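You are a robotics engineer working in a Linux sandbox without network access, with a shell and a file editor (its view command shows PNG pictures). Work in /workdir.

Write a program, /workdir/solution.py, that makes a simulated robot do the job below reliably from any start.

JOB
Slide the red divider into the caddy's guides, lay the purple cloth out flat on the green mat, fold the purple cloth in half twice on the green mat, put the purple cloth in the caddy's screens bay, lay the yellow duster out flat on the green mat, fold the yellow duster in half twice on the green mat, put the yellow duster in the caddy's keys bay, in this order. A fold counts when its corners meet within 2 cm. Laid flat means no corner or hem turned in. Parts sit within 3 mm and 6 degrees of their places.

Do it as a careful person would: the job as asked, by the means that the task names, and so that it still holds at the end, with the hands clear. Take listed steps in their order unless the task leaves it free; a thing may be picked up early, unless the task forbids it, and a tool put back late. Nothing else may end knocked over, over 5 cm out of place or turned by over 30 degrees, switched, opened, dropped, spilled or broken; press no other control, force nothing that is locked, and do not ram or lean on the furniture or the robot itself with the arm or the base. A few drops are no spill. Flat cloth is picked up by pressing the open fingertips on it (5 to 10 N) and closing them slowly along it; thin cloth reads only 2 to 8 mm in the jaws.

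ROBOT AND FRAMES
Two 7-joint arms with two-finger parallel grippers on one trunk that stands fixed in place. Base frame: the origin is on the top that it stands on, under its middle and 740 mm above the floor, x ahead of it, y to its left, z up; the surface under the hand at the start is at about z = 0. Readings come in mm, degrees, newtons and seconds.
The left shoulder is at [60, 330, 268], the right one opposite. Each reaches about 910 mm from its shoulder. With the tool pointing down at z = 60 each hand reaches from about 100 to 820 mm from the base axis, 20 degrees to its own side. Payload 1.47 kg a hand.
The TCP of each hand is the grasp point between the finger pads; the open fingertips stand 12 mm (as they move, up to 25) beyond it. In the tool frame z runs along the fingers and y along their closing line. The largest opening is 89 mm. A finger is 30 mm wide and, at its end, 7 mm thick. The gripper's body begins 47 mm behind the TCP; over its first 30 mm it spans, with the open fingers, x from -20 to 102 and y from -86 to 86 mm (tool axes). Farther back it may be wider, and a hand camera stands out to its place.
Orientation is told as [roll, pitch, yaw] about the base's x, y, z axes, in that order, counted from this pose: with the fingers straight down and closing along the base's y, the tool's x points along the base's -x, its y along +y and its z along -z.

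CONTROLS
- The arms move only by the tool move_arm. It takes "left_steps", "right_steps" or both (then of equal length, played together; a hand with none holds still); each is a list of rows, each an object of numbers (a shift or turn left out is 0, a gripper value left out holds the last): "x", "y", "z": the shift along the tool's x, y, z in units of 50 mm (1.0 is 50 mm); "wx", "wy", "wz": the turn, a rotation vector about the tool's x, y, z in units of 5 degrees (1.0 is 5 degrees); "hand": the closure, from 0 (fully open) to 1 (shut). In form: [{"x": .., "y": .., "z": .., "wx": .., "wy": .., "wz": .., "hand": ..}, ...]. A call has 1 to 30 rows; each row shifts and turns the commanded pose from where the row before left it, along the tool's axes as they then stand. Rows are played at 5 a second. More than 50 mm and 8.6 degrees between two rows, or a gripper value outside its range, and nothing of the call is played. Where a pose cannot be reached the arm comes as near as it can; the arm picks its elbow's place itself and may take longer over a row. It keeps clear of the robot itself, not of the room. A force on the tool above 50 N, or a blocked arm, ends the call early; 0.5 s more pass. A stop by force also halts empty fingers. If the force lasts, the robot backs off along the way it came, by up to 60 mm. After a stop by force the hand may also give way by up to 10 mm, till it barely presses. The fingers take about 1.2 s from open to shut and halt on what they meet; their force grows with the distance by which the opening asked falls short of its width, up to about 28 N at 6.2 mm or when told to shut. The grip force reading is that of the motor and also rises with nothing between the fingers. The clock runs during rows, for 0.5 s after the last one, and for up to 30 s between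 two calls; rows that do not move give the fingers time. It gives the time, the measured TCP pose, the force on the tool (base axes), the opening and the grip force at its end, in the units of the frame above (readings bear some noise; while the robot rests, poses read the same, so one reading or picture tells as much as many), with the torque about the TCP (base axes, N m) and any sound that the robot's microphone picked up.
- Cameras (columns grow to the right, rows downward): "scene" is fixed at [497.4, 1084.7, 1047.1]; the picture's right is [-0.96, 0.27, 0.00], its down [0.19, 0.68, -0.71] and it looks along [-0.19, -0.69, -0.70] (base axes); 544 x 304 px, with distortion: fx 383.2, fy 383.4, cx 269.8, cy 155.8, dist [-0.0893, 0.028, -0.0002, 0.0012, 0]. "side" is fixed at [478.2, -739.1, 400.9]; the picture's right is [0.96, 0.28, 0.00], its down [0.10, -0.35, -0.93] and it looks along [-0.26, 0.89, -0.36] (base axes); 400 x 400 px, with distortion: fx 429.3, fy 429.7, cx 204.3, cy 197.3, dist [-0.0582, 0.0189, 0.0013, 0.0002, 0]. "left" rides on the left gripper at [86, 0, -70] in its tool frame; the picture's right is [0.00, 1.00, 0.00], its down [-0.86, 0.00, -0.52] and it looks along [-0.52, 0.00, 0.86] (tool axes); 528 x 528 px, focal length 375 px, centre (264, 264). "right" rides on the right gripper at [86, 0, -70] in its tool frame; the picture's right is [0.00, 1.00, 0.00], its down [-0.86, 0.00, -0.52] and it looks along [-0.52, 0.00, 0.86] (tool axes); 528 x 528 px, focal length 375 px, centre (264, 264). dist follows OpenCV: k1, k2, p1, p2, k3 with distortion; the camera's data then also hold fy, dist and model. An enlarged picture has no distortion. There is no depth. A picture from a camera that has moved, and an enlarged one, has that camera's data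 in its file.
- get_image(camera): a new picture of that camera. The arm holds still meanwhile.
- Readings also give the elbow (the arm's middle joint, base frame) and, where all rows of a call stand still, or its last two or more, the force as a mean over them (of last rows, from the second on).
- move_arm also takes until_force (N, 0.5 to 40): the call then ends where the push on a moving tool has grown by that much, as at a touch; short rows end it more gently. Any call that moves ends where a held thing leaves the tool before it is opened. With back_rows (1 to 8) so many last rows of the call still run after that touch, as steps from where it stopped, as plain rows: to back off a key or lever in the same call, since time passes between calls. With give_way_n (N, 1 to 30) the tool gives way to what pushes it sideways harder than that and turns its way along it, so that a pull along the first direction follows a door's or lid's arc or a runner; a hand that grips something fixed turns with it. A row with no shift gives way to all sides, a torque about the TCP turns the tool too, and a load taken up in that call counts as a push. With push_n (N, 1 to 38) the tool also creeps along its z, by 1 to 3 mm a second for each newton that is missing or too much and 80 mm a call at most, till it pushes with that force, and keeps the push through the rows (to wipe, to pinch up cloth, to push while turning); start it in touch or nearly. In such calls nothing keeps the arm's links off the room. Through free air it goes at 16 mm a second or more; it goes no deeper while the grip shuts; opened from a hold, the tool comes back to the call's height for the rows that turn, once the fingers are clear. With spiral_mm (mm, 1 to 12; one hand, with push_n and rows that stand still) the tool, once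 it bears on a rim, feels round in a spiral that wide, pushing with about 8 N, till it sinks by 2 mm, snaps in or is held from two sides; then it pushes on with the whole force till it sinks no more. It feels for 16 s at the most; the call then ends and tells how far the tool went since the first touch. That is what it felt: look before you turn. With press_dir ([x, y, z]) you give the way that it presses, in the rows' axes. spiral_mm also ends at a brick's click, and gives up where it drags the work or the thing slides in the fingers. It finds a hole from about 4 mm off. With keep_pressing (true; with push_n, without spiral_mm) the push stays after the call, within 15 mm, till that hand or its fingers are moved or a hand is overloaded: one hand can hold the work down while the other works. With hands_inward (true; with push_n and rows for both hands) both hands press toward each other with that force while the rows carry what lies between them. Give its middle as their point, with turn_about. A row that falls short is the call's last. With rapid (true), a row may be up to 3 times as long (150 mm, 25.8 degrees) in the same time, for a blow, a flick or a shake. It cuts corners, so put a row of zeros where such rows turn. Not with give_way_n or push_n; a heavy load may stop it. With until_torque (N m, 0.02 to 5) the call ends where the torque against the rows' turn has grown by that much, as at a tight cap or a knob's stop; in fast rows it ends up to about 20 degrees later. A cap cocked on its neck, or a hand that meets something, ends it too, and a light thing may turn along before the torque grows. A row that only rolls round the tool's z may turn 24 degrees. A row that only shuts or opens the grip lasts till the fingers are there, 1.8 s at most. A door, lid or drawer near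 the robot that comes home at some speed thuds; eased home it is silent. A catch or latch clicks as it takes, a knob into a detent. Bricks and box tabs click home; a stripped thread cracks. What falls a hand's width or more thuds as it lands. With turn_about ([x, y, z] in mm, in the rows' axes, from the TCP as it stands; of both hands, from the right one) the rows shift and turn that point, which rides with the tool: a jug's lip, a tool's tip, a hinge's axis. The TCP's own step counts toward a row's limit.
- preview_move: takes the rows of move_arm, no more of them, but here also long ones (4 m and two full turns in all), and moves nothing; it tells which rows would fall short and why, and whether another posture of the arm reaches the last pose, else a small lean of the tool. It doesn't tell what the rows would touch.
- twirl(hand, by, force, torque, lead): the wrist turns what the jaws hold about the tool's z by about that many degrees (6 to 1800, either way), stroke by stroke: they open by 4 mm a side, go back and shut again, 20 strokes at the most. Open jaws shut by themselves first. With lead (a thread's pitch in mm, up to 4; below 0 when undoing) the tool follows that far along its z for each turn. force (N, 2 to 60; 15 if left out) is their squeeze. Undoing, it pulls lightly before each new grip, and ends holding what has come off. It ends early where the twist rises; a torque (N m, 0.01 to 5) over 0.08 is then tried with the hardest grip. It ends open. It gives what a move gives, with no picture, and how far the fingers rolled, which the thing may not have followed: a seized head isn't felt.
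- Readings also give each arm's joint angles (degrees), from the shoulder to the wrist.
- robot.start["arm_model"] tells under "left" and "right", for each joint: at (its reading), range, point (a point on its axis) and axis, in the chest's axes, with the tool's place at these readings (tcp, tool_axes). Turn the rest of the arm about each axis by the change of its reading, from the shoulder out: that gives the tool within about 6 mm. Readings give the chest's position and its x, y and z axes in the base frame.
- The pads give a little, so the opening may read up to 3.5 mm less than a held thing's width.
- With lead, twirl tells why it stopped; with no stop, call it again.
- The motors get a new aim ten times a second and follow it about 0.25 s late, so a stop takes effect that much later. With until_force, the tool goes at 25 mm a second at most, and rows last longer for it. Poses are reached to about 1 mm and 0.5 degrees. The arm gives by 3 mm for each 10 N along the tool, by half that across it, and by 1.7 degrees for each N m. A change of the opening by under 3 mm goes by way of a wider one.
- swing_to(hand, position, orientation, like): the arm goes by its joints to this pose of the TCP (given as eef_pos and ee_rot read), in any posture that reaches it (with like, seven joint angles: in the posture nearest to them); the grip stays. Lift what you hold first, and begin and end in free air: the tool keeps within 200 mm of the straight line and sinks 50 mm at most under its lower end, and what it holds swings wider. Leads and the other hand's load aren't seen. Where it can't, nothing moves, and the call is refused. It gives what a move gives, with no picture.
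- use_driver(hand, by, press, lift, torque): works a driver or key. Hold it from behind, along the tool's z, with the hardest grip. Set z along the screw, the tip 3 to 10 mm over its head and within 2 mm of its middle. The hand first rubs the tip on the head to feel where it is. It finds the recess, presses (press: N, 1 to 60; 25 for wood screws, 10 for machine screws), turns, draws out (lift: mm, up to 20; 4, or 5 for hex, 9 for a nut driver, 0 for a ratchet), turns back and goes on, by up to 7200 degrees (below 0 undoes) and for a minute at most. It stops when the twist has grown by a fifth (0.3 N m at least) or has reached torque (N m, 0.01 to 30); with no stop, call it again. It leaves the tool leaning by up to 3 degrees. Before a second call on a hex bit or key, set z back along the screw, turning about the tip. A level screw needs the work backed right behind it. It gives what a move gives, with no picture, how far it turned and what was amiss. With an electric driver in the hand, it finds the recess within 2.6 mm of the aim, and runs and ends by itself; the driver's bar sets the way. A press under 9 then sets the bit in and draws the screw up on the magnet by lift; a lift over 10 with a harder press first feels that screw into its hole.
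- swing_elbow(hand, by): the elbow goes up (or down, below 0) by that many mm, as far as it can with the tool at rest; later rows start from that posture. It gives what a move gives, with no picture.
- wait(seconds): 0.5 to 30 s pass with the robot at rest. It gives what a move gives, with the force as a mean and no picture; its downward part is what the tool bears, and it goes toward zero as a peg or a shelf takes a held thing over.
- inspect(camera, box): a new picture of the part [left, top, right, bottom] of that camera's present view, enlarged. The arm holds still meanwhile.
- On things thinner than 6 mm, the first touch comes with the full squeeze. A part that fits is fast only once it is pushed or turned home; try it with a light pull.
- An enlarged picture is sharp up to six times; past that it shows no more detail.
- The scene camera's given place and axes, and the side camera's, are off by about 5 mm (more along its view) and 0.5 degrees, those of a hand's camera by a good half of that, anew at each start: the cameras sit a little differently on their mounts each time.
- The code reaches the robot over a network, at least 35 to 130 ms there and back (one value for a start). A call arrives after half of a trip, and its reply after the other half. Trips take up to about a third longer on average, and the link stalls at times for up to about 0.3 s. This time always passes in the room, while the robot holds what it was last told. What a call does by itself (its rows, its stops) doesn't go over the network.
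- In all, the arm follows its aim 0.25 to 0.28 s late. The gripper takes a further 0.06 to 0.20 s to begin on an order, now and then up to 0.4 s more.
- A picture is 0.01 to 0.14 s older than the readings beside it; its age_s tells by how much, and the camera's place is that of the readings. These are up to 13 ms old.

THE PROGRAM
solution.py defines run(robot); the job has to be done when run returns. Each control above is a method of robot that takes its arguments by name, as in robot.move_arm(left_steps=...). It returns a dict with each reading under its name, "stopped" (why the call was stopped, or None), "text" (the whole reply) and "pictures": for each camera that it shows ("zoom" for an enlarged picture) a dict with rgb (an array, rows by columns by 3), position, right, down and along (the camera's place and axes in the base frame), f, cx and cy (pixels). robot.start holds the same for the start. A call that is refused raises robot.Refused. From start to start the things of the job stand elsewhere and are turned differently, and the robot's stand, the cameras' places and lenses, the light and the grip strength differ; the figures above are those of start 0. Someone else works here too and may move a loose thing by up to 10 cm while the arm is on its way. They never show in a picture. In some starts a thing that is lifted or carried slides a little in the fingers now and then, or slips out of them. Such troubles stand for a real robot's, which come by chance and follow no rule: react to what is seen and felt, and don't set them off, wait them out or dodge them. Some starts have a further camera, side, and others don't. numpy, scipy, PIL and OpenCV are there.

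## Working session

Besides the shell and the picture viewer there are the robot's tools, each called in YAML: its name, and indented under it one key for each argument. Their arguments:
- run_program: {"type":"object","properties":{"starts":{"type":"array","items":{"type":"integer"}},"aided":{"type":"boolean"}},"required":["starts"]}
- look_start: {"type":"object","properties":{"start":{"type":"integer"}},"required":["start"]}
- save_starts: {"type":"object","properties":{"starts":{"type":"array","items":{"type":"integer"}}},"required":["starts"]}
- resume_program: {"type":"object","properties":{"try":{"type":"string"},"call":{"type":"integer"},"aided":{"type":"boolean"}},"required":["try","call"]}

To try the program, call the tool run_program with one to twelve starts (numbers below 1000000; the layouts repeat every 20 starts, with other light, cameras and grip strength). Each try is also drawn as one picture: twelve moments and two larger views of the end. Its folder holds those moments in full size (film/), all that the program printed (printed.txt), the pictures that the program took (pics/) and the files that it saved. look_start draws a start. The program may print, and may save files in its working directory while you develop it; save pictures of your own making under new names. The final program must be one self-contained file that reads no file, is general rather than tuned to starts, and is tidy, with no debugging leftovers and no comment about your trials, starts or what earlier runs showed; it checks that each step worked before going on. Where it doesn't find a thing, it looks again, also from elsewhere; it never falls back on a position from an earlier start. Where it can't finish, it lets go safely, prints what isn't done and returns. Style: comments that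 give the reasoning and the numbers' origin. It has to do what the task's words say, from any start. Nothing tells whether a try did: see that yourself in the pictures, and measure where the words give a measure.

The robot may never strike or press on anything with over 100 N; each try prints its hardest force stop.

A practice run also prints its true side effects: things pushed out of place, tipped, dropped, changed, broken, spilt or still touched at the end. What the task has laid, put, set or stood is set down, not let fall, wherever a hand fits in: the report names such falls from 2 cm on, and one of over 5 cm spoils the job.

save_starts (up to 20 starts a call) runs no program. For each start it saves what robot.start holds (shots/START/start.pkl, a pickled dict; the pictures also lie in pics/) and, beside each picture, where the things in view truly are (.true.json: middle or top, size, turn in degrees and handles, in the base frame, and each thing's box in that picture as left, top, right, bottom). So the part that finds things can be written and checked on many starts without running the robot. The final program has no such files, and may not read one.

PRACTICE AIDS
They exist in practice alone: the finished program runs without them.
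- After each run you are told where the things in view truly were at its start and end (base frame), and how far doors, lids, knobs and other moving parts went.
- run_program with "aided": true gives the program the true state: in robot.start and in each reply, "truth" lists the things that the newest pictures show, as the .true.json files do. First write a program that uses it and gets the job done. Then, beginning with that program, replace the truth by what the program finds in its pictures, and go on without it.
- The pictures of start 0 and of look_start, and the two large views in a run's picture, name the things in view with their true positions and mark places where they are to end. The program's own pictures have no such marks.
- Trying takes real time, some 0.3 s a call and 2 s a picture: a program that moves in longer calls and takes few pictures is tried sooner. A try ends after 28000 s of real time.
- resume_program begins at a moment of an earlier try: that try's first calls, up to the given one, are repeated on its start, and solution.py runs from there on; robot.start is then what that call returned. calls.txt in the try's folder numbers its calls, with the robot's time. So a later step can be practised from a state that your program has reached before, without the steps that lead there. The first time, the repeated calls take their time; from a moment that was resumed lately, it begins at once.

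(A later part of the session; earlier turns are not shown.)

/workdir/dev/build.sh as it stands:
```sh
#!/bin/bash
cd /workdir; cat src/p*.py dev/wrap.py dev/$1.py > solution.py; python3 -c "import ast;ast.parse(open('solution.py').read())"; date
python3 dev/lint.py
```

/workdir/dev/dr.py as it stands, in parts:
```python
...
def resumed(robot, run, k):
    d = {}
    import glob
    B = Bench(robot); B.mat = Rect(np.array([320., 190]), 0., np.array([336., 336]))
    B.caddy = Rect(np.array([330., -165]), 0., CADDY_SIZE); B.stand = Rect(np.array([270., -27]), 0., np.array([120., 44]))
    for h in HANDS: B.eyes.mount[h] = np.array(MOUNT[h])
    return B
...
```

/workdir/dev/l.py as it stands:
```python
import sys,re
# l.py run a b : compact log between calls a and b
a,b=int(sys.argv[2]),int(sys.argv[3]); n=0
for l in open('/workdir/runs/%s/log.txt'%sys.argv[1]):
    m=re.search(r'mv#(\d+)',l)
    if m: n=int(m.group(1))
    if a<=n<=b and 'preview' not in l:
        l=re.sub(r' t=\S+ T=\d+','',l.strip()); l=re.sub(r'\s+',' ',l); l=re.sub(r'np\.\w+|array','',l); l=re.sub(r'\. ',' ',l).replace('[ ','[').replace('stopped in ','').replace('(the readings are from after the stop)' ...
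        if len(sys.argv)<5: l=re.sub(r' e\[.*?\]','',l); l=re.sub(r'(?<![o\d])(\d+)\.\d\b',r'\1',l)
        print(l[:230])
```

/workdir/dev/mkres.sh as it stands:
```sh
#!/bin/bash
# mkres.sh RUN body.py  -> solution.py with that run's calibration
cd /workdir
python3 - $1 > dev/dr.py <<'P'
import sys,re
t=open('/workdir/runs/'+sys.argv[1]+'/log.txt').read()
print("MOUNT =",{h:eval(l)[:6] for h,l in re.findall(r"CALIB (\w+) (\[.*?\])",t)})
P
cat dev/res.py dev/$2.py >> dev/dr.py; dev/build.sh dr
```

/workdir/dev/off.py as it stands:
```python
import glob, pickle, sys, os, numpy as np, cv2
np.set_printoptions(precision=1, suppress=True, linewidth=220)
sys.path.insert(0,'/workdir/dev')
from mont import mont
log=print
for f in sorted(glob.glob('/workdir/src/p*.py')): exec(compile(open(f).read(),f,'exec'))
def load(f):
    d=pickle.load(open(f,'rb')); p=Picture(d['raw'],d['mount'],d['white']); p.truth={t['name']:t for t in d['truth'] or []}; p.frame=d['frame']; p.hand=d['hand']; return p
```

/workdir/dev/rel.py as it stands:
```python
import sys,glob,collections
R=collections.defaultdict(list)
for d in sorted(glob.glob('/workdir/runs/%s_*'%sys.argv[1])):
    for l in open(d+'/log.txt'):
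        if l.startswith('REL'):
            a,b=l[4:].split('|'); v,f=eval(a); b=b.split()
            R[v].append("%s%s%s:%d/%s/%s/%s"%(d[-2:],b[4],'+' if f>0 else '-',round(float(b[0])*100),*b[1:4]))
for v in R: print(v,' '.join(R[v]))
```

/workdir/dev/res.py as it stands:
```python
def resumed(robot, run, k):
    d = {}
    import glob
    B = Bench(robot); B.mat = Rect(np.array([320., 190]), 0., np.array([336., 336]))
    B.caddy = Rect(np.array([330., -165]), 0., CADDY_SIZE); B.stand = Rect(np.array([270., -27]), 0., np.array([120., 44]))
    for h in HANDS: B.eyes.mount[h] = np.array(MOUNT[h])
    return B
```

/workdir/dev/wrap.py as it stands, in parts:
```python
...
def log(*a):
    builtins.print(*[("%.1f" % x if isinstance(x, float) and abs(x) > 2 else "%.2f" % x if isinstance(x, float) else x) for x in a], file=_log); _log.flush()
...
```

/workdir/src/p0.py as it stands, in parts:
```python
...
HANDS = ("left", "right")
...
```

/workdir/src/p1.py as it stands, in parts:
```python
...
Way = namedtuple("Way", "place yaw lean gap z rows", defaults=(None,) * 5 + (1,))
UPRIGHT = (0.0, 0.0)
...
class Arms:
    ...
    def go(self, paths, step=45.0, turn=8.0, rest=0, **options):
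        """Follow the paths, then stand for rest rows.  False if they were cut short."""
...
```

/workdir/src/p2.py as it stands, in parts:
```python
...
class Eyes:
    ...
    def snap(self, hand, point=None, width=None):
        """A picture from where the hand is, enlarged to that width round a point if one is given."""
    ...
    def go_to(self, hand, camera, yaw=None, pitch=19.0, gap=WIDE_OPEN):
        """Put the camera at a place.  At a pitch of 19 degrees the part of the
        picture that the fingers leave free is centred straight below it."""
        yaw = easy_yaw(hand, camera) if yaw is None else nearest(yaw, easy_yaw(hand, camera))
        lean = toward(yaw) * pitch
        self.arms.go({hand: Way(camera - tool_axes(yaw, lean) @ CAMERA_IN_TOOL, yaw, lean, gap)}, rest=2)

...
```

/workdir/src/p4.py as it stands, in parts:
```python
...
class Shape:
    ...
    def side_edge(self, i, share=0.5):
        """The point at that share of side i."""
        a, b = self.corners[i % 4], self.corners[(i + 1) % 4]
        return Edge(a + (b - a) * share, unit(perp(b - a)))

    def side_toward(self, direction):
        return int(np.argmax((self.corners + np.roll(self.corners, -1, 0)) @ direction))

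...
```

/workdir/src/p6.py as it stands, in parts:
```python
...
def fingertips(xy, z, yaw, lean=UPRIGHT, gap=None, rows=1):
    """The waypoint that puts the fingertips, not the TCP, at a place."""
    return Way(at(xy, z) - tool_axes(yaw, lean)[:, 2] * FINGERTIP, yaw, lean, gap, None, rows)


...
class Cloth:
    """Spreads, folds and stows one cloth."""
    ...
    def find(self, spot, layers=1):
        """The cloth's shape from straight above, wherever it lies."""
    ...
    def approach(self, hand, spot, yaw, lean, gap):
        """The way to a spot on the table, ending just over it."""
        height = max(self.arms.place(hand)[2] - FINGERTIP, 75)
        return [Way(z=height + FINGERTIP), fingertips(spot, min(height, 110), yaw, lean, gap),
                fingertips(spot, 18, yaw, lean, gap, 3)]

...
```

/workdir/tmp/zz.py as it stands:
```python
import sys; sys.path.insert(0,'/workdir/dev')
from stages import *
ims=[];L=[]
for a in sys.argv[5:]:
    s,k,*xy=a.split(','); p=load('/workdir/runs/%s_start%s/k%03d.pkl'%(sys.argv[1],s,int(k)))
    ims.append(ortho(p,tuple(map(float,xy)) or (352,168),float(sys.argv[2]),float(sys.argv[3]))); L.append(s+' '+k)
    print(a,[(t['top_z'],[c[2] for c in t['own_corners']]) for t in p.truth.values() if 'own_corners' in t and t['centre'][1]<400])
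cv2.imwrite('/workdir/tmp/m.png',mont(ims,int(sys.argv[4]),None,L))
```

run_program:
  starts: [20,21,22,23,24,25,26,27,28]
  aided: true

```text
start 20: the program ran to its end; ended at 333 s after 150 calls; force stops 1, the hardest at 50 N; side effects: none; picture: runs/037_start20/film.png
truly, at the start (base frame, mm): red divider middle [303.0, -27.0, 34.0], turned -1.0 degrees; purple cloth middle [249.0, 497.0, 20.0], its own corners [[263.0, 506.0, 1.0], [242.0, 410.0, 1.0], [243.0, 420.0, 2.0], [193.0, 580.0, 1.0]], 21% lying open; green mat top [320.0, 190.0, 2.0], turned 90.0 degrees; caddy's screens bay top [240.0, -165.0, 4.0], turned -90.0 degrees; yellow duster middle [456.0, 494.0, 20.0], its own corners [[497.0, 484.0, 1.0], [463.0, 382.0, 1.0], [393.0, 466.0, 38.0], [493.0, 584.0, 1.0]], 28% lying open; caddy's keys bay top [420.0, -165.0, 4.0], turned -90.0 degrees; divider stand middle [303.0, -27.0, 11.0], turned -1.0 degrees; cleaning caddy middle [330.0, -165.0, 23.0], turned -90.0 degrees
truly, at the end (base frame, mm): red divider middle [303.0, -27.0, 34.0], turned -1.0 degrees; purple cloth middle [361.0, 171.0, 6.0], its own corners [[265.0, 300.0, 3.0], [269.0, 71.0, 3.0], [479.0, 48.0, 14.0], [479.0, 289.0, 16.0]], 87% lying open; green mat top [320.0, 190.0, 2.0], turned 90.0 degrees; caddy's screens bay top [240.0, -165.0, 4.0], turned -90.0 degrees; yellow duster middle [456.0, 494.0, 20.0], its own corners [[497.0, 484.0, 1.0], [463.0, 382.0, 1.0], [393.0, 466.0, 38.0], [493.0, 584.0, 1.0]], 28% lying open; caddy's keys bay top [420.0, -165.0, 4.0], turned -90.0 degrees; cleaning caddy middle [330.0, -165.0, 23.0], turned -90.0 degrees; divider stand middle [303.0, -27.0, 11.0], turned -1.0 degrees; lead plug middle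 [260.0, -408.0, 7.0], turned 0.0 degrees; lead plug middle [296.0, -428.0, 7.0], turned 0.0 degrees; lead plug middle [188.0, -398.0, 7.0], turned 0.0 degrees; lead plug middle [224.0, -448.0, 7.0], turned 0.0 degrees

start 21: the program ran to its end; ended at 439 s after 196 calls; force stops 0; side effects: none; picture: runs/037_start21/film.png
truly, at the start (base frame, mm): red divider middle [203.0, -25.0, 34.0], turned -8.0 degrees; purple cloth middle [248.0, 497.0, 20.0], its own corners [[263.0, 506.0, 1.0], [242.0, 410.0, 1.0], [242.0, 420.0, 2.0], [193.0, 580.0, 1.0]], 21% lying open; green mat top [320.0, 190.0, 2.0], turned 90.0 degrees; caddy's screens bay top [240.0, -165.0, 4.0], turned -90.0 degrees; yellow duster middle [456.0, 494.0, 20.0], its own corners [[497.0, 484.0, 1.0], [463.0, 382.0, 1.0], [393.0, 466.0, 38.0], [493.0, 584.0, 1.0]], 28% lying open; caddy's keys bay top [420.0, -165.0, 4.0], turned -90.0 degrees; cleaning caddy middle [330.0, -165.0, 23.0], turned -90.0 degrees; divider stand middle [203.0, -25.0, 11.0], turned -8.0 degrees
truly, at the end (base frame, mm): red divider middle [203.0, -25.0, 34.0], turned -8.0 degrees; purple cloth middle [248.0, 497.0, 20.0], its own corners [[263.0, 506.0, 1.0], [242.0, 410.0, 1.0], [242.0, 420.0, 2.0], [193.0, 580.0, 1.0]], 21% lying open; green mat top [320.0, 190.0, 2.0], turned 90.0 degrees; caddy's screens bay top [240.0, -165.0, 4.0], turned -90.0 degrees; yellow duster middle [428.0, 224.0, 9.0], its own corners [[418.0, 282.0, 5.0], [477.0, 276.0, 3.0], [487.0, 166.0, 5.0], [380.0, 302.0, 4.0]], 27% lying open; caddy's keys bay top [420.0, -165.0, 4.0], turned -90.0 degrees; cleaning caddy middle [330.0, -165.0, 23.0], turned -90.0 degrees; divider stand middle [203.0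, -25.0, 11.0], turned -8.0 degrees; lead plug middle [260.0, -408.0, 7.0], turned 0.0 degrees; lead plug middle [296.0, -428.0, 7.0], turned 0.0 degrees; lead plug middle [188.0, -398.0, 7.0], turned 0.0 degrees; lead plug middle [224.0, -448.0, 7.0], turned 0.0 degrees

start 22: the program ran to its end; ended at 464 s after 193 calls; force stops 0; side effects: none; picture: runs/037_start22/film.png
truly, at the start (base frame, mm): red divider middle [270.0, -32.0, 34.0], turned -4.0 degrees; purple cloth middle [248.0, 497.0, 20.0], its own corners [[263.0, 506.0, 1.0], [242.0, 410.0, 1.0], [242.0, 420.0, 2.0], [193.0, 580.0, 1.0]], 21% lying open; green mat top [320.0, 190.0, 2.0], turned 90.0 degrees; caddy's screens bay top [240.0, -165.0, 4.0], turned -90.0 degrees; yellow duster middle [456.0, 494.0, 20.0], its own corners [[497.0, 484.0, 1.0], [463.0, 382.0, 1.0], [393.0, 466.0, 38.0], [493.0, 584.0, 1.0]], 28% lying open; caddy's keys bay top [420.0, -165.0, 4.0], turned -90.0 degrees; divider stand middle [270.0, -32.0, 11.0], turned -4.0 degrees; cleaning caddy middle [330.0, -165.0, 23.0], turned -90.0 degrees
truly, at the end (base frame, mm): red divider middle [270.0, -32.0, 34.0], turned -4.0 degrees; purple cloth middle [366.0, 162.0, 6.0], its own corners [[267.0, 38.0, 21.0], [259.0, 275.0, 11.0], [478.0, 285.0, 15.0], [471.0, 44.0, 4.0]], 88% lying open; green mat top [320.0, 190.0, 2.0], turned 90.0 degrees; caddy's screens bay top [240.0, -165.0, 4.0], turned -90.0 degrees; yellow duster middle [456.0, 494.0, 20.0], its own corners [[497.0, 484.0, 1.0], [463.0, 382.0, 1.0], [393.0, 466.0, 38.0], [493.0, 584.0, 1.0]], 28% lying open; caddy's keys bay top [420.0, -165.0, 4.0], turned -90.0 degrees; cleaning caddy middle [330.0, -165.0,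 23.0], turned -90.0 degrees; divider stand middle [270.0, -32.0, 11.0], turned -4.0 degrees; lead plug middle [260.0, -408.0, 7.0], turned 0.0 degrees; lead plug middle [296.0, -428.0, 7.0], turned 0.0 degrees; lead plug middle [188.0, -398.0, 7.0], turned 0.0 degrees; lead plug middle [224.0, -448.0, 7.0], turned 0.0 degrees

start 23: the program ran to its end; ended at 341 s after 148 calls; force stops 0; side effects: none; picture: runs/037_start23/film.png
truly, at the start (base frame, mm): red divider middle [307.0, -29.0, 34.0], turned 1.0 degrees; purple cloth middle [248.0, 497.0, 20.0], its own corners [[263.0, 506.0, 1.0], [242.0, 410.0, 1.0], [242.0, 420.0, 2.0], [193.0, 580.0, 1.0]], 21% lying open; green mat top [320.0, 190.0, 2.0], turned 90.0 degrees; caddy's screens bay top [240.0, -165.0, 4.0], turned -90.0 degrees; yellow duster middle [456.0, 494.0, 20.0], its own corners [[497.0, 484.0, 1.0], [463.0, 382.0, 1.0], [393.0, 466.0, 38.0], [493.0, 584.0, 1.0]], 28% lying open; caddy's keys bay top [420.0, -165.0, 4.0], turned -90.0 degrees; divider stand middle [307.0, -29.0, 11.0], turned 1.0 degrees; cleaning caddy middle [330.0, -165.0, 23.0], turned -90.0 degrees
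truly, at the end (base frame, mm): red divider middle [307.0, -29.0, 34.0], turned 1.0 degrees; purple cloth middle [248.0, 497.0, 20.0], its own corners [[263.0, 506.0, 1.0], [242.0, 410.0, 1.0], [242.0, 420.0, 2.0], [193.0, 580.0, 1.0]], 21% lying open; green mat top [320.0, 190.0, 2.0], turned 90.0 degrees; caddy's screens bay top [240.0, -165.0, 4.0], turned -90.0 degrees; yellow duster middle [422.0, 233.0, 7.0], its own corners [[481.0, 301.0, 3.0], [414.0, 202.0, 13.0], [476.0, 291.0, 3.0], [473.0, 279.0, 13.0]], 27% lying open; caddy's keys bay top [420.0, -165.0, 4.0], turned -90.0 degrees; cleaning caddy middle [330.0, -165.0, 23.0], turned -90.0 degrees; divider stand middle [307.0, -29.0, 11.0], turned 1.0 degrees; lead plug middle [260.0, -408.0, 7.0], turned 0.0 degrees; lead plug middle [296.0, -428.0, 7.0], turned 0.0 degrees; lead plug middle [188.0, -398.0, 7.0], turned 0.0 degrees; lead plug middle [224.0, -448.0, 7.0], turned 0.0 degrees

start 24: the program ran to its end; ended at 261 s after 116 calls; force stops 0; side effects: none; picture: runs/037_start24/film.png
truly, at the start (base frame, mm): red divider middle [227.0, -31.0, 34.0], turned 3.0 degrees; purple cloth middle [248.0, 497.0, 20.0], its own corners [[263.0, 506.0, 1.0], [242.0, 410.0, 1.0], [242.0, 420.0, 2.0], [193.0, 580.0, 1.0]], 21% lying open; green mat top [320.0, 190.0, 2.0], turned 90.0 degrees; caddy's screens bay top [240.0, -165.0, 4.0], turned -90.0 degrees; yellow duster middle [456.0, 494.0, 20.0], its own corners [[497.0, 484.0, 1.0], [463.0, 382.0, 1.0], [393.0, 466.0, 38.0], [493.0, 584.0, 1.0]], 28% lying open; caddy's keys bay top [420.0, -165.0, 4.0], turned -90.0 degrees; divider stand middle [227.0, -31.0, 11.0], turned 3.0 degrees; cleaning caddy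 middle [330.0, -165.0, 23.0], turned -90.0 degrees
truly, at the end (base frame, mm): red divider middle [227.0, -31.0, 34.0], turned 3.0 degrees; purple cloth middle [353.0, 165.0, 3.0], its own corners [[479.0, 41.0, 9.0], [478.0, 286.0, 16.0], [230.0, 290.0, 3.0], [229.0, 37.0, 6.0]], 97% lying open; green mat top [320.0, 190.0, 2.0], turned 90.0 degrees; caddy's screens bay top [240.0, -165.0, 4.0], turned -90.0 degrees; yellow duster middle [456.0, 494.0, 20.0], its own corners [[497.0, 484.0, 1.0], [463.0, 382.0, 1.0], [393.0, 466.0, 38.0], [493.0, 584.0, 1.0]], 28% lying open; caddy's keys bay top [420.0, -165.0, 4.0], turned -90.0 degrees; divider stand middle [227.0, -31.0, 11.0], turned 3.0 degrees; cleaning caddy middle [330.0, -165.0, 23.0], turned -90.0 degrees

start 25: the program ran to its end; ended at 325 s after 146 calls; force stops 1, the hardest at 50 N; side effects: none; picture: runs/037_start25/film.png
truly, at the start (base frame, mm): red divider middle [286.0, -30.0, 34.0], turned -1.0 degrees; purple cloth middle [249.0, 497.0, 20.0], its own corners [[263.0, 506.0, 1.0], [242.0, 410.0, 1.0], [243.0, 420.0, 2.0], [193.0, 580.0, 1.0]], 21% lying open; green mat top [320.0, 190.0, 2.0], turned 90.0 degrees; caddy's screens bay top [240.0, -165.0, 4.0], turned -90.0 degrees; yellow duster middle [456.0, 494.0, 20.0], its own corners [[497.0, 484.0, 1.0], [463.0, 382.0, 1.0], [393.0, 466.0, 38.0], [493.0, 584.0, 1.0]], 28% lying open; caddy's keys bay top [420.0, -165.0, 4.0], turned -90.0 degrees; divider stand middle [286.0, -30.0, 11.0], turned -1.0 degrees; cleaning caddy middle [330.0, -165.0, 23.0], turned -90.0 degrees
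truly, at the end (base frame, mm): red divider middle [286.0, -28.0, 34.0], turned -1.0 degrees; purple cloth middle [249.0, 497.0, 20.0], its own corners [[263.0, 506.0, 1.0], [242.0, 410.0, 1.0], [243.0, 420.0, 2.0], [193.0, 580.0, 1.0]], 21% lying open; green mat top [320.0, 190.0, 2.0], turned 90.0 degrees; caddy's screens bay top [240.0, -165.0, 4.0], turned -90.0 degrees; yellow duster middle [337.0, 164.0, 6.0], its own corners [[257.0, 43.0, 6.0], [446.0, 39.0, 3.0], [438.0, 288.0, 3.0], [256.0, 291.0, 12.0]], 83% lying open; caddy's keys bay top [420.0, -165.0, 4.0], turned -90.0 degrees; cleaning caddy middle [330.0, -165.0, 23.0], turned -90.0 degrees; divider stand middle [286.0, -30.0, 11.0], turned -1.0 degrees; lead plug middle [260.0, -408.0, 7.0], turned 0.0 degrees; lead plug middle [296.0, -428.0, 7.0], turned 0.0 degrees; lead plug middle [188.0, -398.0, 7.0], turned 0.0 degrees; lead plug middle [224.0, -448.0, 7.0], turned 0.0 degrees

start 26: the program ran to its end; ended at 409 s after 175 calls; force stops 0; side effects: none; picture: runs/037_start26/film.png
truly, at the start (base frame, mm): red divider middle [260.0, -25.0, 34.0], turned -7.0 degrees; purple cloth middle [249.0, 497.0, 20.0], its own corners [[263.0, 506.0, 1.0], [242.0, 410.0, 1.0], [243.0, 420.0, 2.0], [193.0, 580.0, 1.0]], 21% lying open; green mat top [320.0, 190.0, 2.0], turned 90.0 degrees; caddy's screens bay top [240.0, -165.0, 4.0], turned -90.0 degrees; yellow duster middle [456.0, 494.0, 20.0], its own corners [[497.0, 484.0, 1.0], [463.0, 382.0, 1.0], [393.0, 466.0, 38.0], [493.0, 584.0, 1.0]], 28% lying open; caddy's keys bay top [420.0, -165.0, 4.0], turned -90.0 degrees; divider stand middle [260.0, -25.0, 11.0], turned -7.0 degrees; cleaning caddy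 middle [330.0, -165.0, 23.0], turned -90.0 degrees
truly, at the end (base frame, mm): red divider middle [260.0, -25.0, 34.0], turned -7.0 degrees; purple cloth middle [350.0, 162.0, 7.0], its own corners [[240.0, 41.0, 3.0], [247.0, 290.0, 5.0], [435.0, 280.0, 3.0], [451.0, 39.0, 3.0]], 80% lying open; green mat top [320.0, 190.0, 2.0], turned 90.0 degrees; caddy's screens bay top [240.0, -165.0, 4.0], turned -90.0 degrees; yellow duster middle [456.0, 494.0, 20.0], its own corners [[497.0, 484.0, 1.0], [463.0, 382.0, 1.0], [393.0, 466.0, 38.0], [493.0, 584.0, 1.0]], 28% lying open; caddy's keys bay top [420.0, -165.0, 4.0], turned -90.0 degrees; cleaning caddy middle [330.0, -165.0, 23.0], turned -90.0 degrees; divider stand middle [260.0, -25.0, 11.0], turned -7.0 degrees; lead plug middle [260.0, -408.0, 7.0], turned 0.0 degrees; lead plug middle [296.0, -428.0, 7.0], turned 0.0 degrees; lead plug middle [188.0, -398.0, 7.0], turned 0.0 degrees; lead plug middle [224.0, -448.0, 7.0], turned 0.0 degrees

start 27: the program ran to its end; ended at 320 s after 142 calls; force stops 0; side effects: none; picture: runs/037_start27/film.png
truly, at the start (base frame, mm): red divider middle [314.0, -27.0, 34.0], turned -2.0 degrees; purple cloth middle [248.0, 497.0, 20.0], its own corners [[263.0, 506.0, 1.0], [242.0, 410.0, 1.0], [242.0, 420.0, 2.0], [193.0, 580.0, 1.0]], 21% lying open; green mat top [320.0, 190.0, 2.0], turned 90.0 degrees; caddy's screens bay top [240.0, -165.0, 4.0], turned -90.0 degrees; yellow duster middle [456.0, 494.0, 20.0], its own corners [[497.0, 484.0, 1.0], [463.0, 382.0, 1.0], [393.0, 466.0, 38.0], [493.0, 584.0, 1.0]], 28% lying open; caddy's keys bay top [420.0, -165.0, 4.0], turned -90.0 degrees; divider stand middle [314.0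, -27.0, 11.0], turned -2.0 degrees; cleaning caddy middle [330.0, -165.0, 23.0], turned -90.0 degrees
truly, at the end (base frame, mm): red divider middle [314.0, -27.0, 34.0], turned -2.0 degrees; purple cloth middle [248.0, 497.0, 20.0], its own corners [[263.0, 506.0, 1.0], [242.0, 410.0, 1.0], [242.0, 420.0, 2.0], [193.0, 580.0, 1.0]], 21% lying open; green mat top [320.0, 190.0, 2.0], turned 90.0 degrees; caddy's screens bay top [240.0, -165.0, 4.0], turned -90.0 degrees; yellow duster middle [349.0, 174.0, 8.0], its own corners [[460.0, 65.0, 3.0], [447.0, 285.0, 3.0], [221.0, 280.0, 3.0], [231.0, 54.0, 3.0]], 83% lying open; caddy's keys bay top [420.0, -165.0, 4.0], turned -90.0 degrees; cleaning caddy middle [330.0, -165.0, 23.0], turned -90.0 degrees; divider stand middle [314.0, -27.0, 11.0], turned -2.0 degrees; lead plug middle [260.0, -408.0, 7.0], turned 0.0 degrees; lead plug middle [296.0, -428.0, 7.0], turned 0.0 degrees; lead plug middle [188.0, -398.0, 7.0], turned 0.0 degrees; lead plug middle [224.0, -448.0, 7.0], turned 0.0 degrees

start 28: the program ran to its end; ended at 329 s after 145 calls; force stops 0; side effects: none; picture: runs/037_start28/film.png
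truly, at the start (base frame, mm): red divider middle [296.0, -26.0, 34.0], turned -4.0 degrees; purple cloth middle [248.0, 497.0, 20.0], its own corners [[263.0, 506.0, 1.0], [242.0, 410.0, 1.0], [242.0, 420.0, 2.0], [193.0, 580.0, 1.0]], 21% lying open; green mat top [320.0, 190.0, 2.0], turned 90.0 degrees; caddy's screens bay top [240.0, -165.0, 4.0], turned -90.0 degrees; yellow duster middle [456.0, 494.0, 20.0], its own corners [[497.0, 484.0, 1.0], [463.0, 382.0, 1.0], [393.0, 466.0, 38.0], [493.0, 584.0, 1.0]], 28% lying open; caddy's keys bay top [420.0, -165.0, 4.0], turned -90.0 degrees; divider stand middle [296.0, -26.0, 11.0], turned -4.0 degrees; cleaning caddy middle [330.0, -165.0, 23.0], turned -90.0 degrees
truly, at the end (base frame, mm): red divider middle [296.0, -26.0, 34.0], turned -4.0 degrees; purple cloth middle [329.0, 170.0, 6.0], its own corners [[219.0, 45.0, 3.0], [431.0, 81.0, 13.0], [440.0, 305.0, 3.0], [243.0, 271.0, 9.0]], 84% lying open; green mat top [320.0, 190.0, 2.0], turned 90.0 degrees; caddy's screens bay top [240.0, -165.0, 4.0], turned -90.0 degrees; yellow duster middle [456.0, 494.0, 20.0], its own corners [[497.0, 484.0, 1.0], [463.0, 382.0, 1.0], [393.0, 466.0, 38.0], [493.0, 584.0, 1.0]], 28% lying open; caddy's keys bay top [420.0, -165.0, 4.0], turned -90.0 degrees; cleaning caddy middle [330.0, -165.0, 23.0], turned -90.0 degrees; divider stand middle [296.0, -26.0, 11.0], turned -4.0 degrees; lead plug middle [260.0, -408.0, 7.0], turned 0.0 degrees; lead plug middle [296.0, -428.0, 7.0], turned 0.0 degrees; lead plug middle [188.0, -398.0, 7.0], turned 0.0 degrees; lead plug middle [224.0, -448.0, 7.0], turned 0.0 degrees
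```

```bash
cd /workdir; python3 dev/sum.py 037; python3 dev/rel.py 037; python3 dev/stages.py 0.42 11 runs/037_start2{0,1,2,3,4,5,6,7,8}:1:12
```

```text
20 purple front 28.0 D S335 part S204 !#70 x S218 S212 S217 S206 S217 S224 T611
21 yellow side 0 D S323 part !#49 S183 !#71 !#73 S188 !#75 !#76 !#78 D S335 part S220 S229 S221 S232 !#171 (89) i F1:90 (181) i F2:173 T782
22 purple front 22.0 D x x D S333 part S244 S216 S197 D S335 part S195 !#167 x S216 S230 T836
23 yellow front 28.0 D !#36 S321 part S187 S203 S228 S232 S221 (23) i F1:17 (117) i F2:119 T583
24 purple side 0 D S335 part S214 S217 S230 S206 T419
25 yellow front 22.0 D S327 part !#54 S199 !#70 x !#75 x S206 S205 S216 S218 S233 T573
26 purple front 28.0 D S335 part S221 S219 S204 S204 D S335 part S209 S209 S230 T766
27 yellow side 0 D S324 part S196 S204 S221 S205 S232 S217 S204 T577
28 purple front 22.0 D S319 part S198 S217 S207 S227 S221 S205 S220 T571
(22.0, 12, 9) 20k085-:87/218/8/21 23k116-:97/242/11/15 24k101-:94/235/9/21 25k094-:86/220/21/20 26k080+:85/226/15/27 27k142-:83/208/14/39 28k132+:83/214/17/30
(27.0, 12, 9) 20k098+:85/196/13/22 21k083-:85/216/24/22 24k114+:97/248/8/16 25k107+:94/245/19/26 26k094+:85/229/10/28 27k077-:96/248/26/16 28k145-:84/217/18/25
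(22.0, 7, 9) 20k111-:86/221/12/30 21k137-:86/232/14/23 22k106-:83/224/18/27 25k120-:94/234/9/19 26k107+:85/219/16/31 27k090-:98/245/11/16 28k080-:91/232/9/23
(27.0, 7, 5) 20k124+:81/217/19/32 21k150+:88/223/24/29 22k119+:89/229/11/23 23k077-:94/244/21/17 25k133+:88/220/7/27 26k161+:77/163/18/25 27k103+:88/220/9/28 28k093+:94/240/12/19
(22.0, 18, 5) 20k137-:93/238/14/18 21k163-:98/249/10/16 22k180-:90/232/11/19 23k090-:96/244/9/13 24k079+:93/229/9/23 25k146-:83/213/13/23 26k175-:80/194/18/30 27k116-:91/234/12/18 28k106-:87/226/13/20
(19.0, 12, 5) 20k150+:87/220/25/25 22k193+:88/230/18/24 23k103+:98/246/7/12 24k093+:94/236/9/21 25k081-:89/223/18/24 27k129+:92/235/11/16 28k119-:91/230/12/19
```

View /workdir/tmp/m.png

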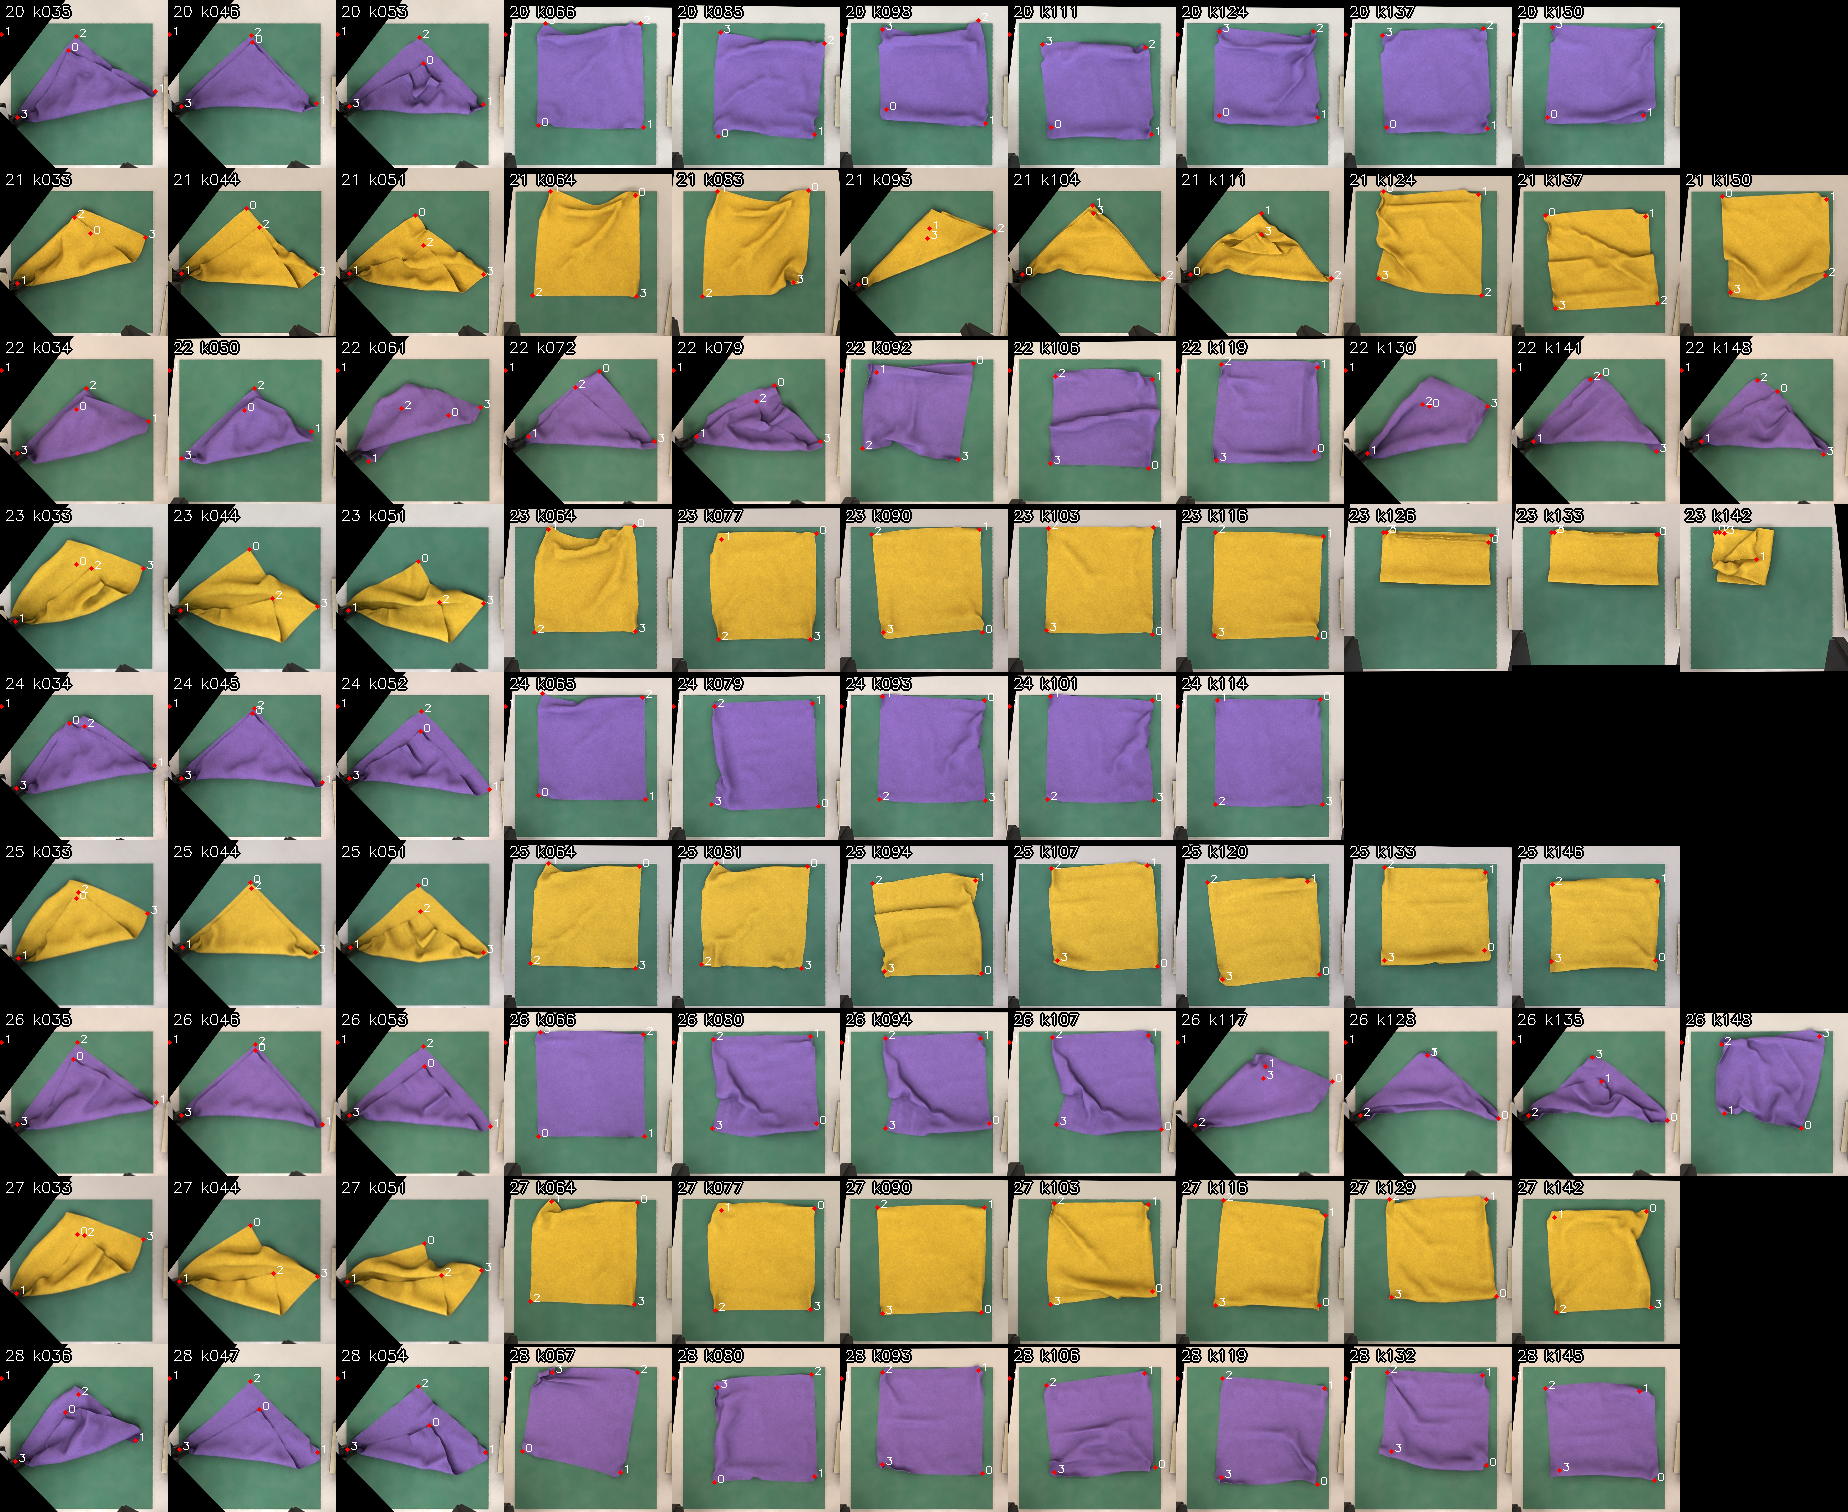

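```bash
cd /workdir && python3 tmp/zz.py 037 145 1.6 4 23,116 23,126,400,168 23,133,400,168 23,142,400,200 26,66,385,175 24,65,385,175 25,64,385,175 27,64,385,175; python3 dev/l.py 037_start23 117 142 | cut -c1-150; python3 dev/l.py 037_start22 35 48 | cut -c1-150
```

```text
23,116 [(15.0, [3.0, 5.0, 5.0, 3.0])]
23,126,400,168 [(18.0, [17.0, 3.0, 3.0, 15.0])]
23,133,400,168 [(19.0, [19.0, 3.0, 3.0, 15.0])]
23,142,400,200 [(40.0, [3.0, 14.0, 3.0, 14.0])]
26,66,385,175 [(21.0, [3.0, 3.0, 3.0, 21.0])]
24,65,385,175 [(21.0, [3.0, 10.0, 3.0, 5.0])]
25,64,385,175 [(24.0, [3.0, 3.0, 3.0, 3.0])]
27,64,385,175 [(23.0, [3.0, 5.0, 3.0, 3.0])]
mv#117 21 l [231 244 42 -87 -1 -0] F[0 0 0] o35.5 r [240 68 43 -268 -1 0] F[0 -0 0 ] o35.8
mv#118 3 l [231 240 32 -87 -1 -0] F[0 0 -0] o35.5 r [238 69 32 -268 -1 0] F[0 0 0] o35.8
mv#119 11 l [242 240 27 -87 -1 -0] F[-1 0 8] o13.2 r [249 70 27 -268 -2 0] F[-2 -4 10] o12.5 {'push_n': 10}
mv#120 4 l [250 241 27 -87 -2 -0] F[-0 -0 1] o1.8 r [255 71 27 -268 -2 -0] F[-3 -0 4] o2.2 {'push_n': 6}
mv#121 3 l [251 240 39 -87 -2 -0] F[0 -1 0] o1.8 r [258 70 37 -268 -2 0] F[0 -0 -0] o2.2
TAKE 28 {'left': 1, 'right': 2}
mv#122 17 l [472 235 32 -91 35 -1] F[-0 -0 -0] o1.8 r [466 59 34 -272 35 -1] F[0 2 0] o2.2
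mv#123 5 l [499 235 108 -91 34 -1] F[1 -0 -0] o13.8 r [492 58 108 -272 35 -1] F[-0 0 0] o13.9
mv#124 18 r [350 -140 261 -147 0 0] F[0 -1 0 ] o13.9
mv#125 15 l [343 167 334 -179 -19 -0] F[-0 0 -0] o88.8
TRUTH k126 [[454, 42, 17], [471, 35, 3], [476, 291, 3], [477, 283, 15]] open 0.49 top 18
SHAPE k126 cover 0.50 corners [[358, 298], [350, 39], [475, 38], [480, 292]] sides [258 125 253 122] missing [1 2 3 4] crooked [0 2 2 2]
PEEK1
IRON
mv#127 21 l [423 238 40 -87 -1 -0] F[-1 -0 0] o4.4 r [419 62 43 -268 -1 0] F[0 0 -0] o4.1
mv#128 3 l [424 235 31 -87 -1 -0] F[0 0 -0] o4.4 r [417 62 31 -268 -1 0] F[0 -0 0] o4.1
mv#129 19 l [450 234 25 -87 -1 -0] F[-1 1 3] o57.6 r [443 63 25 -268 -1 0] F[-0 0 2] o57.7 {'push_n': 5}
mv#130 2 l [450 233 99 -87 -1 -0] F[0 0 0] o57.2 r [444 61 98 -268 -1 0] F[-0 0 0] o57.0
mv#131 17 r [348 -137 257 -147 -0 0] F[0 -0 0] o57.0
mv#132 14 l [358 167 335 -180 -19 -0] F[-0 0 0] o88.7
TRUTH k133 [[472, 42, 19], [472, 36, 3], [476, 291, 3], [476, 283, 15]] open 0.49 top 19
SHAPE k133 cover 0.51 corners [[357, 295], [349, 40], [474, 38], [483, 292]] sides [255 125 254 126 ] missing [2 2 1 7] crooked [1 2 2 3]
FOLD1
NEAT [-0 0 2 3] 7 3
mv#134 11 l [417 50 41 -181 0 -2] F[-0 0 -1 ] o38.4
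mv#135 3 l [417 47 32 -181 0 -2] F[-0 0 -0] o38.4
mv#136 11 l [418 54 27 -181 -0 -1] F[-2 -2 18] o14.8 {'push_n': 20}
mv#137 4 l [418 64 28 -181 -0 -2 ] F[-0 -3 4] o2.0 {'push_n': 6}
mv#138 3 l [418 68 36 -180 0 -2] F[0 -0 -0] o2.0
TAKE 30 {'left': 2}
mv#139 19 l [424 285 34 -181 1 35 ] F[-0 -0 1 ] o1.6
mv#140 5 l [425 310 112 -181 0 34] F[-0 0 -0] o13.6
mv#141 8 l [341 215 338 -180 -18 -0] F[-0 0 0] o88.5
TRUTH k142 [[478, 300, 3], [414, 202, 14], [476, 291, 3], [474, 280, 14]] open 0.27 top 40
SHAPE k142 cover 0.27 corners [[360, 306], [349, 179], [485, 159], [484, 304]] sides [127 137 144 124 ] missing [9 4 5 6] crooked [1 2 4 10]
PEEK2
IRON
mv#35 26 r [345 40 41 -294 1 -1 ] F[0 0 -0] o34.0
mv#36 3 r [340 44 32 -294 1 -0] F[0 -0 -0] o34.0
mv#37 11 r [332 49 28 -294 1 -1 ] F[1 -1 7] o11.2 {'push_n': 10}
mv#38 4 r [326 53 27 -294 1 -0] F[0 -1 5] o0.0 {'push_n': 6}
mv#39 3 r [322 52 37 -294 1 -0] F[0 1 0 ] o0.0
TAKE 26 {'right': 0}
mv#40 5 r [322 52 109 -294 1 -0] F[0 -0 0 ] o12.1
mv#41 6 r [335 45 43 -294 1 -0] F[-0 -0 -0] o40.9
mv#42 3 r [340 45 31 -294 1 -0] F[0 0 -0] o40.9
mv#43 12 r [332 50 27 -294 1 -0] F[1 -2 8] o16.7 {'push_n': 10}
mv#44 5 r [324 54 27 -294 1 -1 ] F[3 -0 4] o0.0 {'push_n': 6}
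mv#45 3 r [320 55 36 -294 1 -0] F[0 -0 0] o0.0
TAKE 33 {'right': 0}
mv#46 5 r [320 55 110 -294 1 -1 ] F[-0 0 0] o12.0
mv#47 5 l [266 328 115 -90 -0 0] F[0 0 0 ] o13.7 r [324 53 156 -294 1 -1 ] F[-0 -0 0] o23.9
mv#48 20 r [348 -140 260 -146 0 -0] F[-0 -0 0] o23.9
```

View /workdir/tmp/m.png

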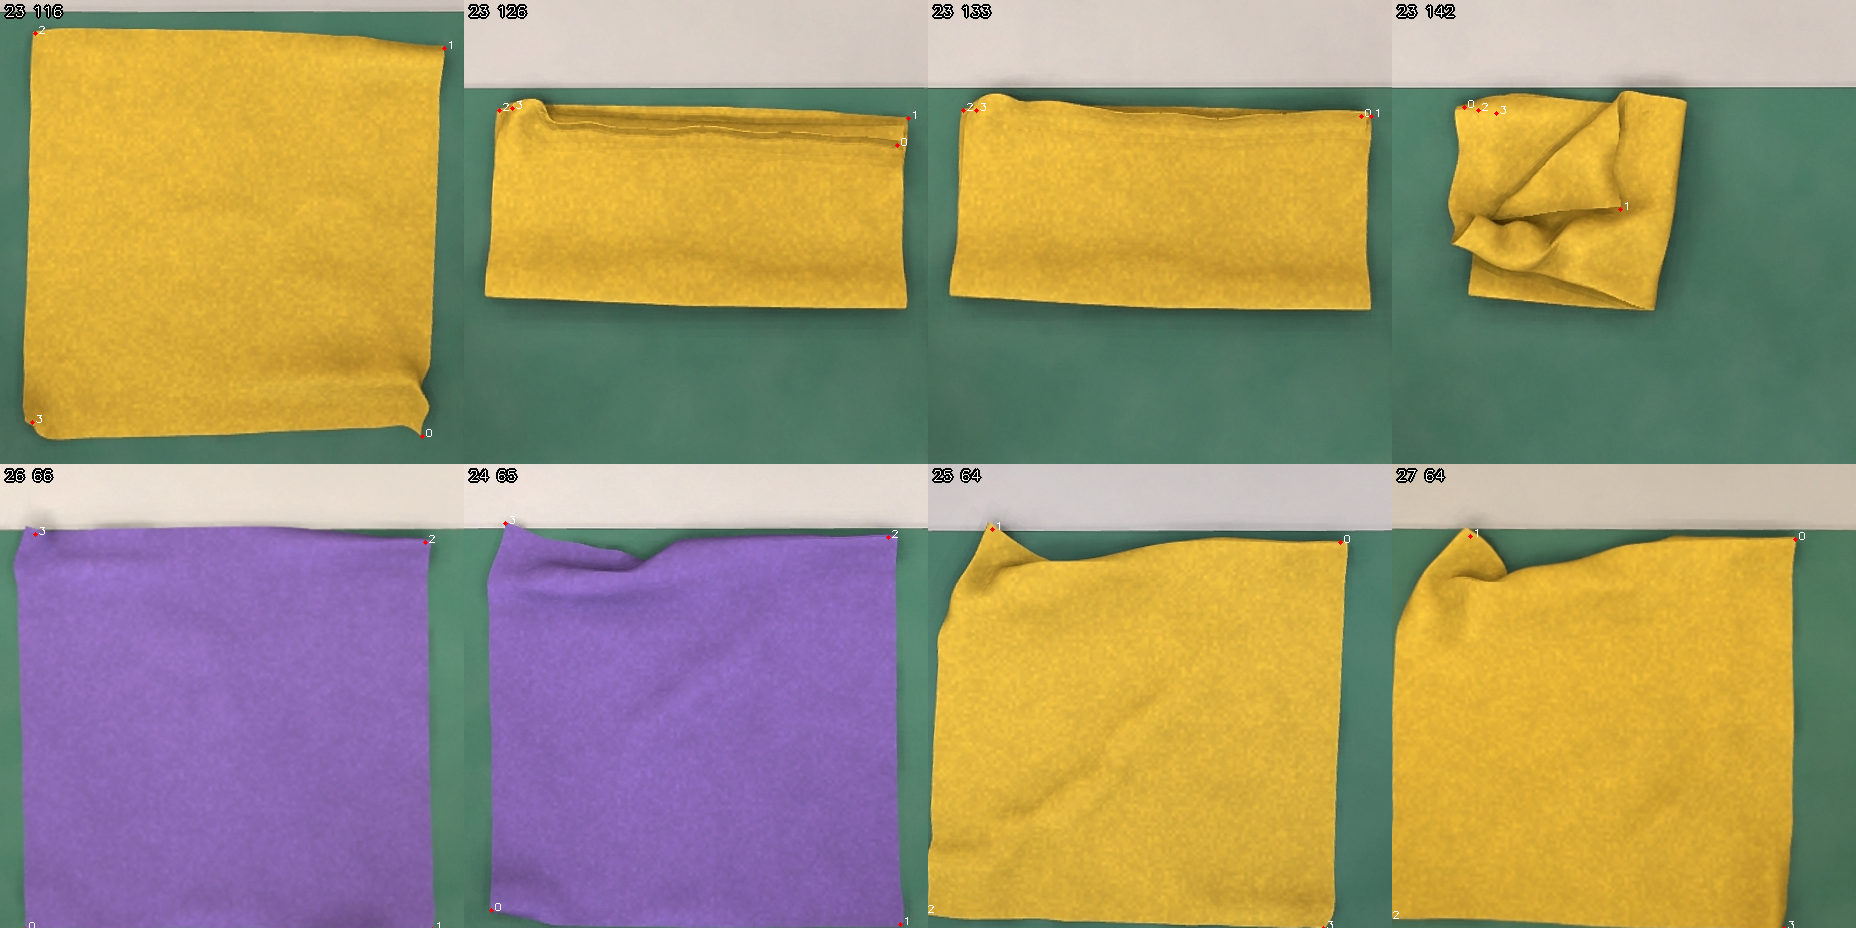

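```bash
cd /workdir && cat > dev/d4.py <<'P'
def dev_run(robot):
    B = resumed(robot, 0, 0); A = B.arms
    C = Cloth(B, "yellow", "yellow"); spot = C.home + [60, 0]
    def look(note): s = C.find(spot, 2); log("NOTE", note); return s
    robot.wait(seconds=30); s = look("waited")
    far = s.side_toward(C.ahead)
    e = {"left": s.side_edge(far, 0.94), "right": s.side_edge(far, 0.06)}
    for secs, f, d in ((1, 8, 10), (12, 25, 16)):
        A.go({h: C.approach(h, e[h].place + 40 * e[h].inward, C.apart[h], UPRIGHT, 2) for h in HANDS})
        A.go({h: [fingertips(e[h].place + 40 * e[h].inward, 10, C.apart[h], rows=3), fingertips(e[h].place + d * e[h].inward, 8, C.apart[h], rows=5)] for h in HANDS})
        for _ in range(1 + secs // 6): A.go({h: Way(rows=min(30, 5 + 5 * secs)) for h in HANDS}, push_n=f)
        A.go({h: Way(z=100) for h in HANDS})
        look("pressed %d" % secs)
    robot.wait(seconds=30); robot.wait(seconds=30); look("waited")
    B.eyes.go_to("left", np.array([470., 400, 120]), -90, -25); B.eyes.snap("left")
P
dev/mkres.sh 037_start23 d4
```

```text
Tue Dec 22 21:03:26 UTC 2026
attr? from_matrix 463
attr? from_matrix 181
unused ['truth', 'layout']
opt {'lean0', 'f1', 'beyond'}
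```

resume_program:
  try: "037_start23"
  call: 133
  aided: true

```text
start 23: the program ran to its end; ended at 462 s after 27 calls; force stops 0; side effects: none; picture: runs/038_start23/film.png
truly, at the start (base frame, mm): red divider middle [307.0, -29.0, 34.0], turned 1.0 degrees; purple cloth middle [248.0, 497.0, 20.0], its own corners [[263.0, 506.0, 1.0], [242.0, 410.0, 1.0], [242.0, 420.0, 2.0], [193.0, 580.0, 1.0]], 21% lying open; green mat top [320.0, 190.0, 2.0], turned 90.0 degrees; caddy's screens bay top [240.0, -165.0, 4.0], turned -90.0 degrees; yellow duster middle [456.0, 494.0, 20.0], its own corners [[497.0, 484.0, 1.0], [463.0, 382.0, 1.0], [393.0, 466.0, 38.0], [493.0, 584.0, 1.0]], 28% lying open; caddy's keys bay top [420.0, -165.0, 4.0], turned -90.0 degrees; divider stand middle [307.0, -29.0, 11.0], turned 1.0 degrees; cleaning caddy middle [330.0, -165.0, 23.0], turned -90.0 degrees
truly, at the end (base frame, mm): red divider middle [307.0, -29.0, 34.0], turned 1.0 degrees; purple cloth middle [248.0, 497.0, 20.0], its own corners [[263.0, 506.0, 1.0], [242.0, 410.0, 1.0], [242.0, 420.0, 2.0], [193.0, 580.0, 1.0]], 21% lying open; green mat top [320.0, 190.0, 2.0], turned 90.0 degrees; caddy's screens bay top [240.0, -165.0, 4.0], turned -90.0 degrees; yellow duster middle [424.0, 167.0, 5.0], its own corners [[494.0, 45.0, 11.0], [473.0, 35.0, 3.0], [476.0, 291.0, 3.0], [487.0, 293.0, 9.0]], 50% lying open; caddy's keys bay top [420.0, -165.0, 4.0], turned -90.0 degrees; cleaning caddy middle [330.0, -165.0, 23.0], turned -90.0 degrees; divider stand middle [307.0, -29.0, 11.0], turned 1.0 degrees; lead plug middle [260.0, -408.0, 7.0], turned 0.0 degrees; lead plug middle [296.0, -428.0, 7.0], turned 0.0 degrees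; lead plug middle [188.0, -398.0, 7.0], turned 0.0 degrees; lead plug middle [224.0, -448.0, 7.0], turned 0.0 degrees
```

```bash
cd /workdir; grep -E "TRUTH|NOTE|STOP|EXC|Error" runs/038*/log.txt | cut -c1-160; ls runs/038*/ runs/038*/pics
```

```text
   TRUTH k005 [[472, 42, 19], [472, 36, 3], [476, 291, 3], [476, 283, 15]] open 0.49 top 19.0
NOTE waited
   TRUTH k012 [[472, 42, 19], [473, 36, 3], [476, 291, 3], [485, 288, 9]] open 0.49 top 19.0
NOTE pressed 1
   TRUTH k021 [[494, 45, 11], [473, 35, 3], [476, 291, 3], [487, 293, 9]] open 0.50 top 21.0
NOTE pressed 12
   TRUTH k025 [[494, 45, 11], [473, 35, 3], [476, 291, 3], [487, 293, 9]] open 0.50 top 21.0
NOTE waited
runs/038_start23/:
calls.txt
film
film.png
k005.pkl
k012.pkl
k021.pkl
k025.pkl
k027.pkl
log.txt
pics
printed.txt
solution.py

runs/038_start23/pics:
165_zoom.json
165_zoom.png
166_left.json
166_left.png
167_right.json
167_right.png
171_zoom.json
171_zoom.png
179_zoom.json
179_zoom.png
189_zoom.json
189_zoom.png
195_zoom.json
195_zoom.png
197_left.json
197_left.png
```

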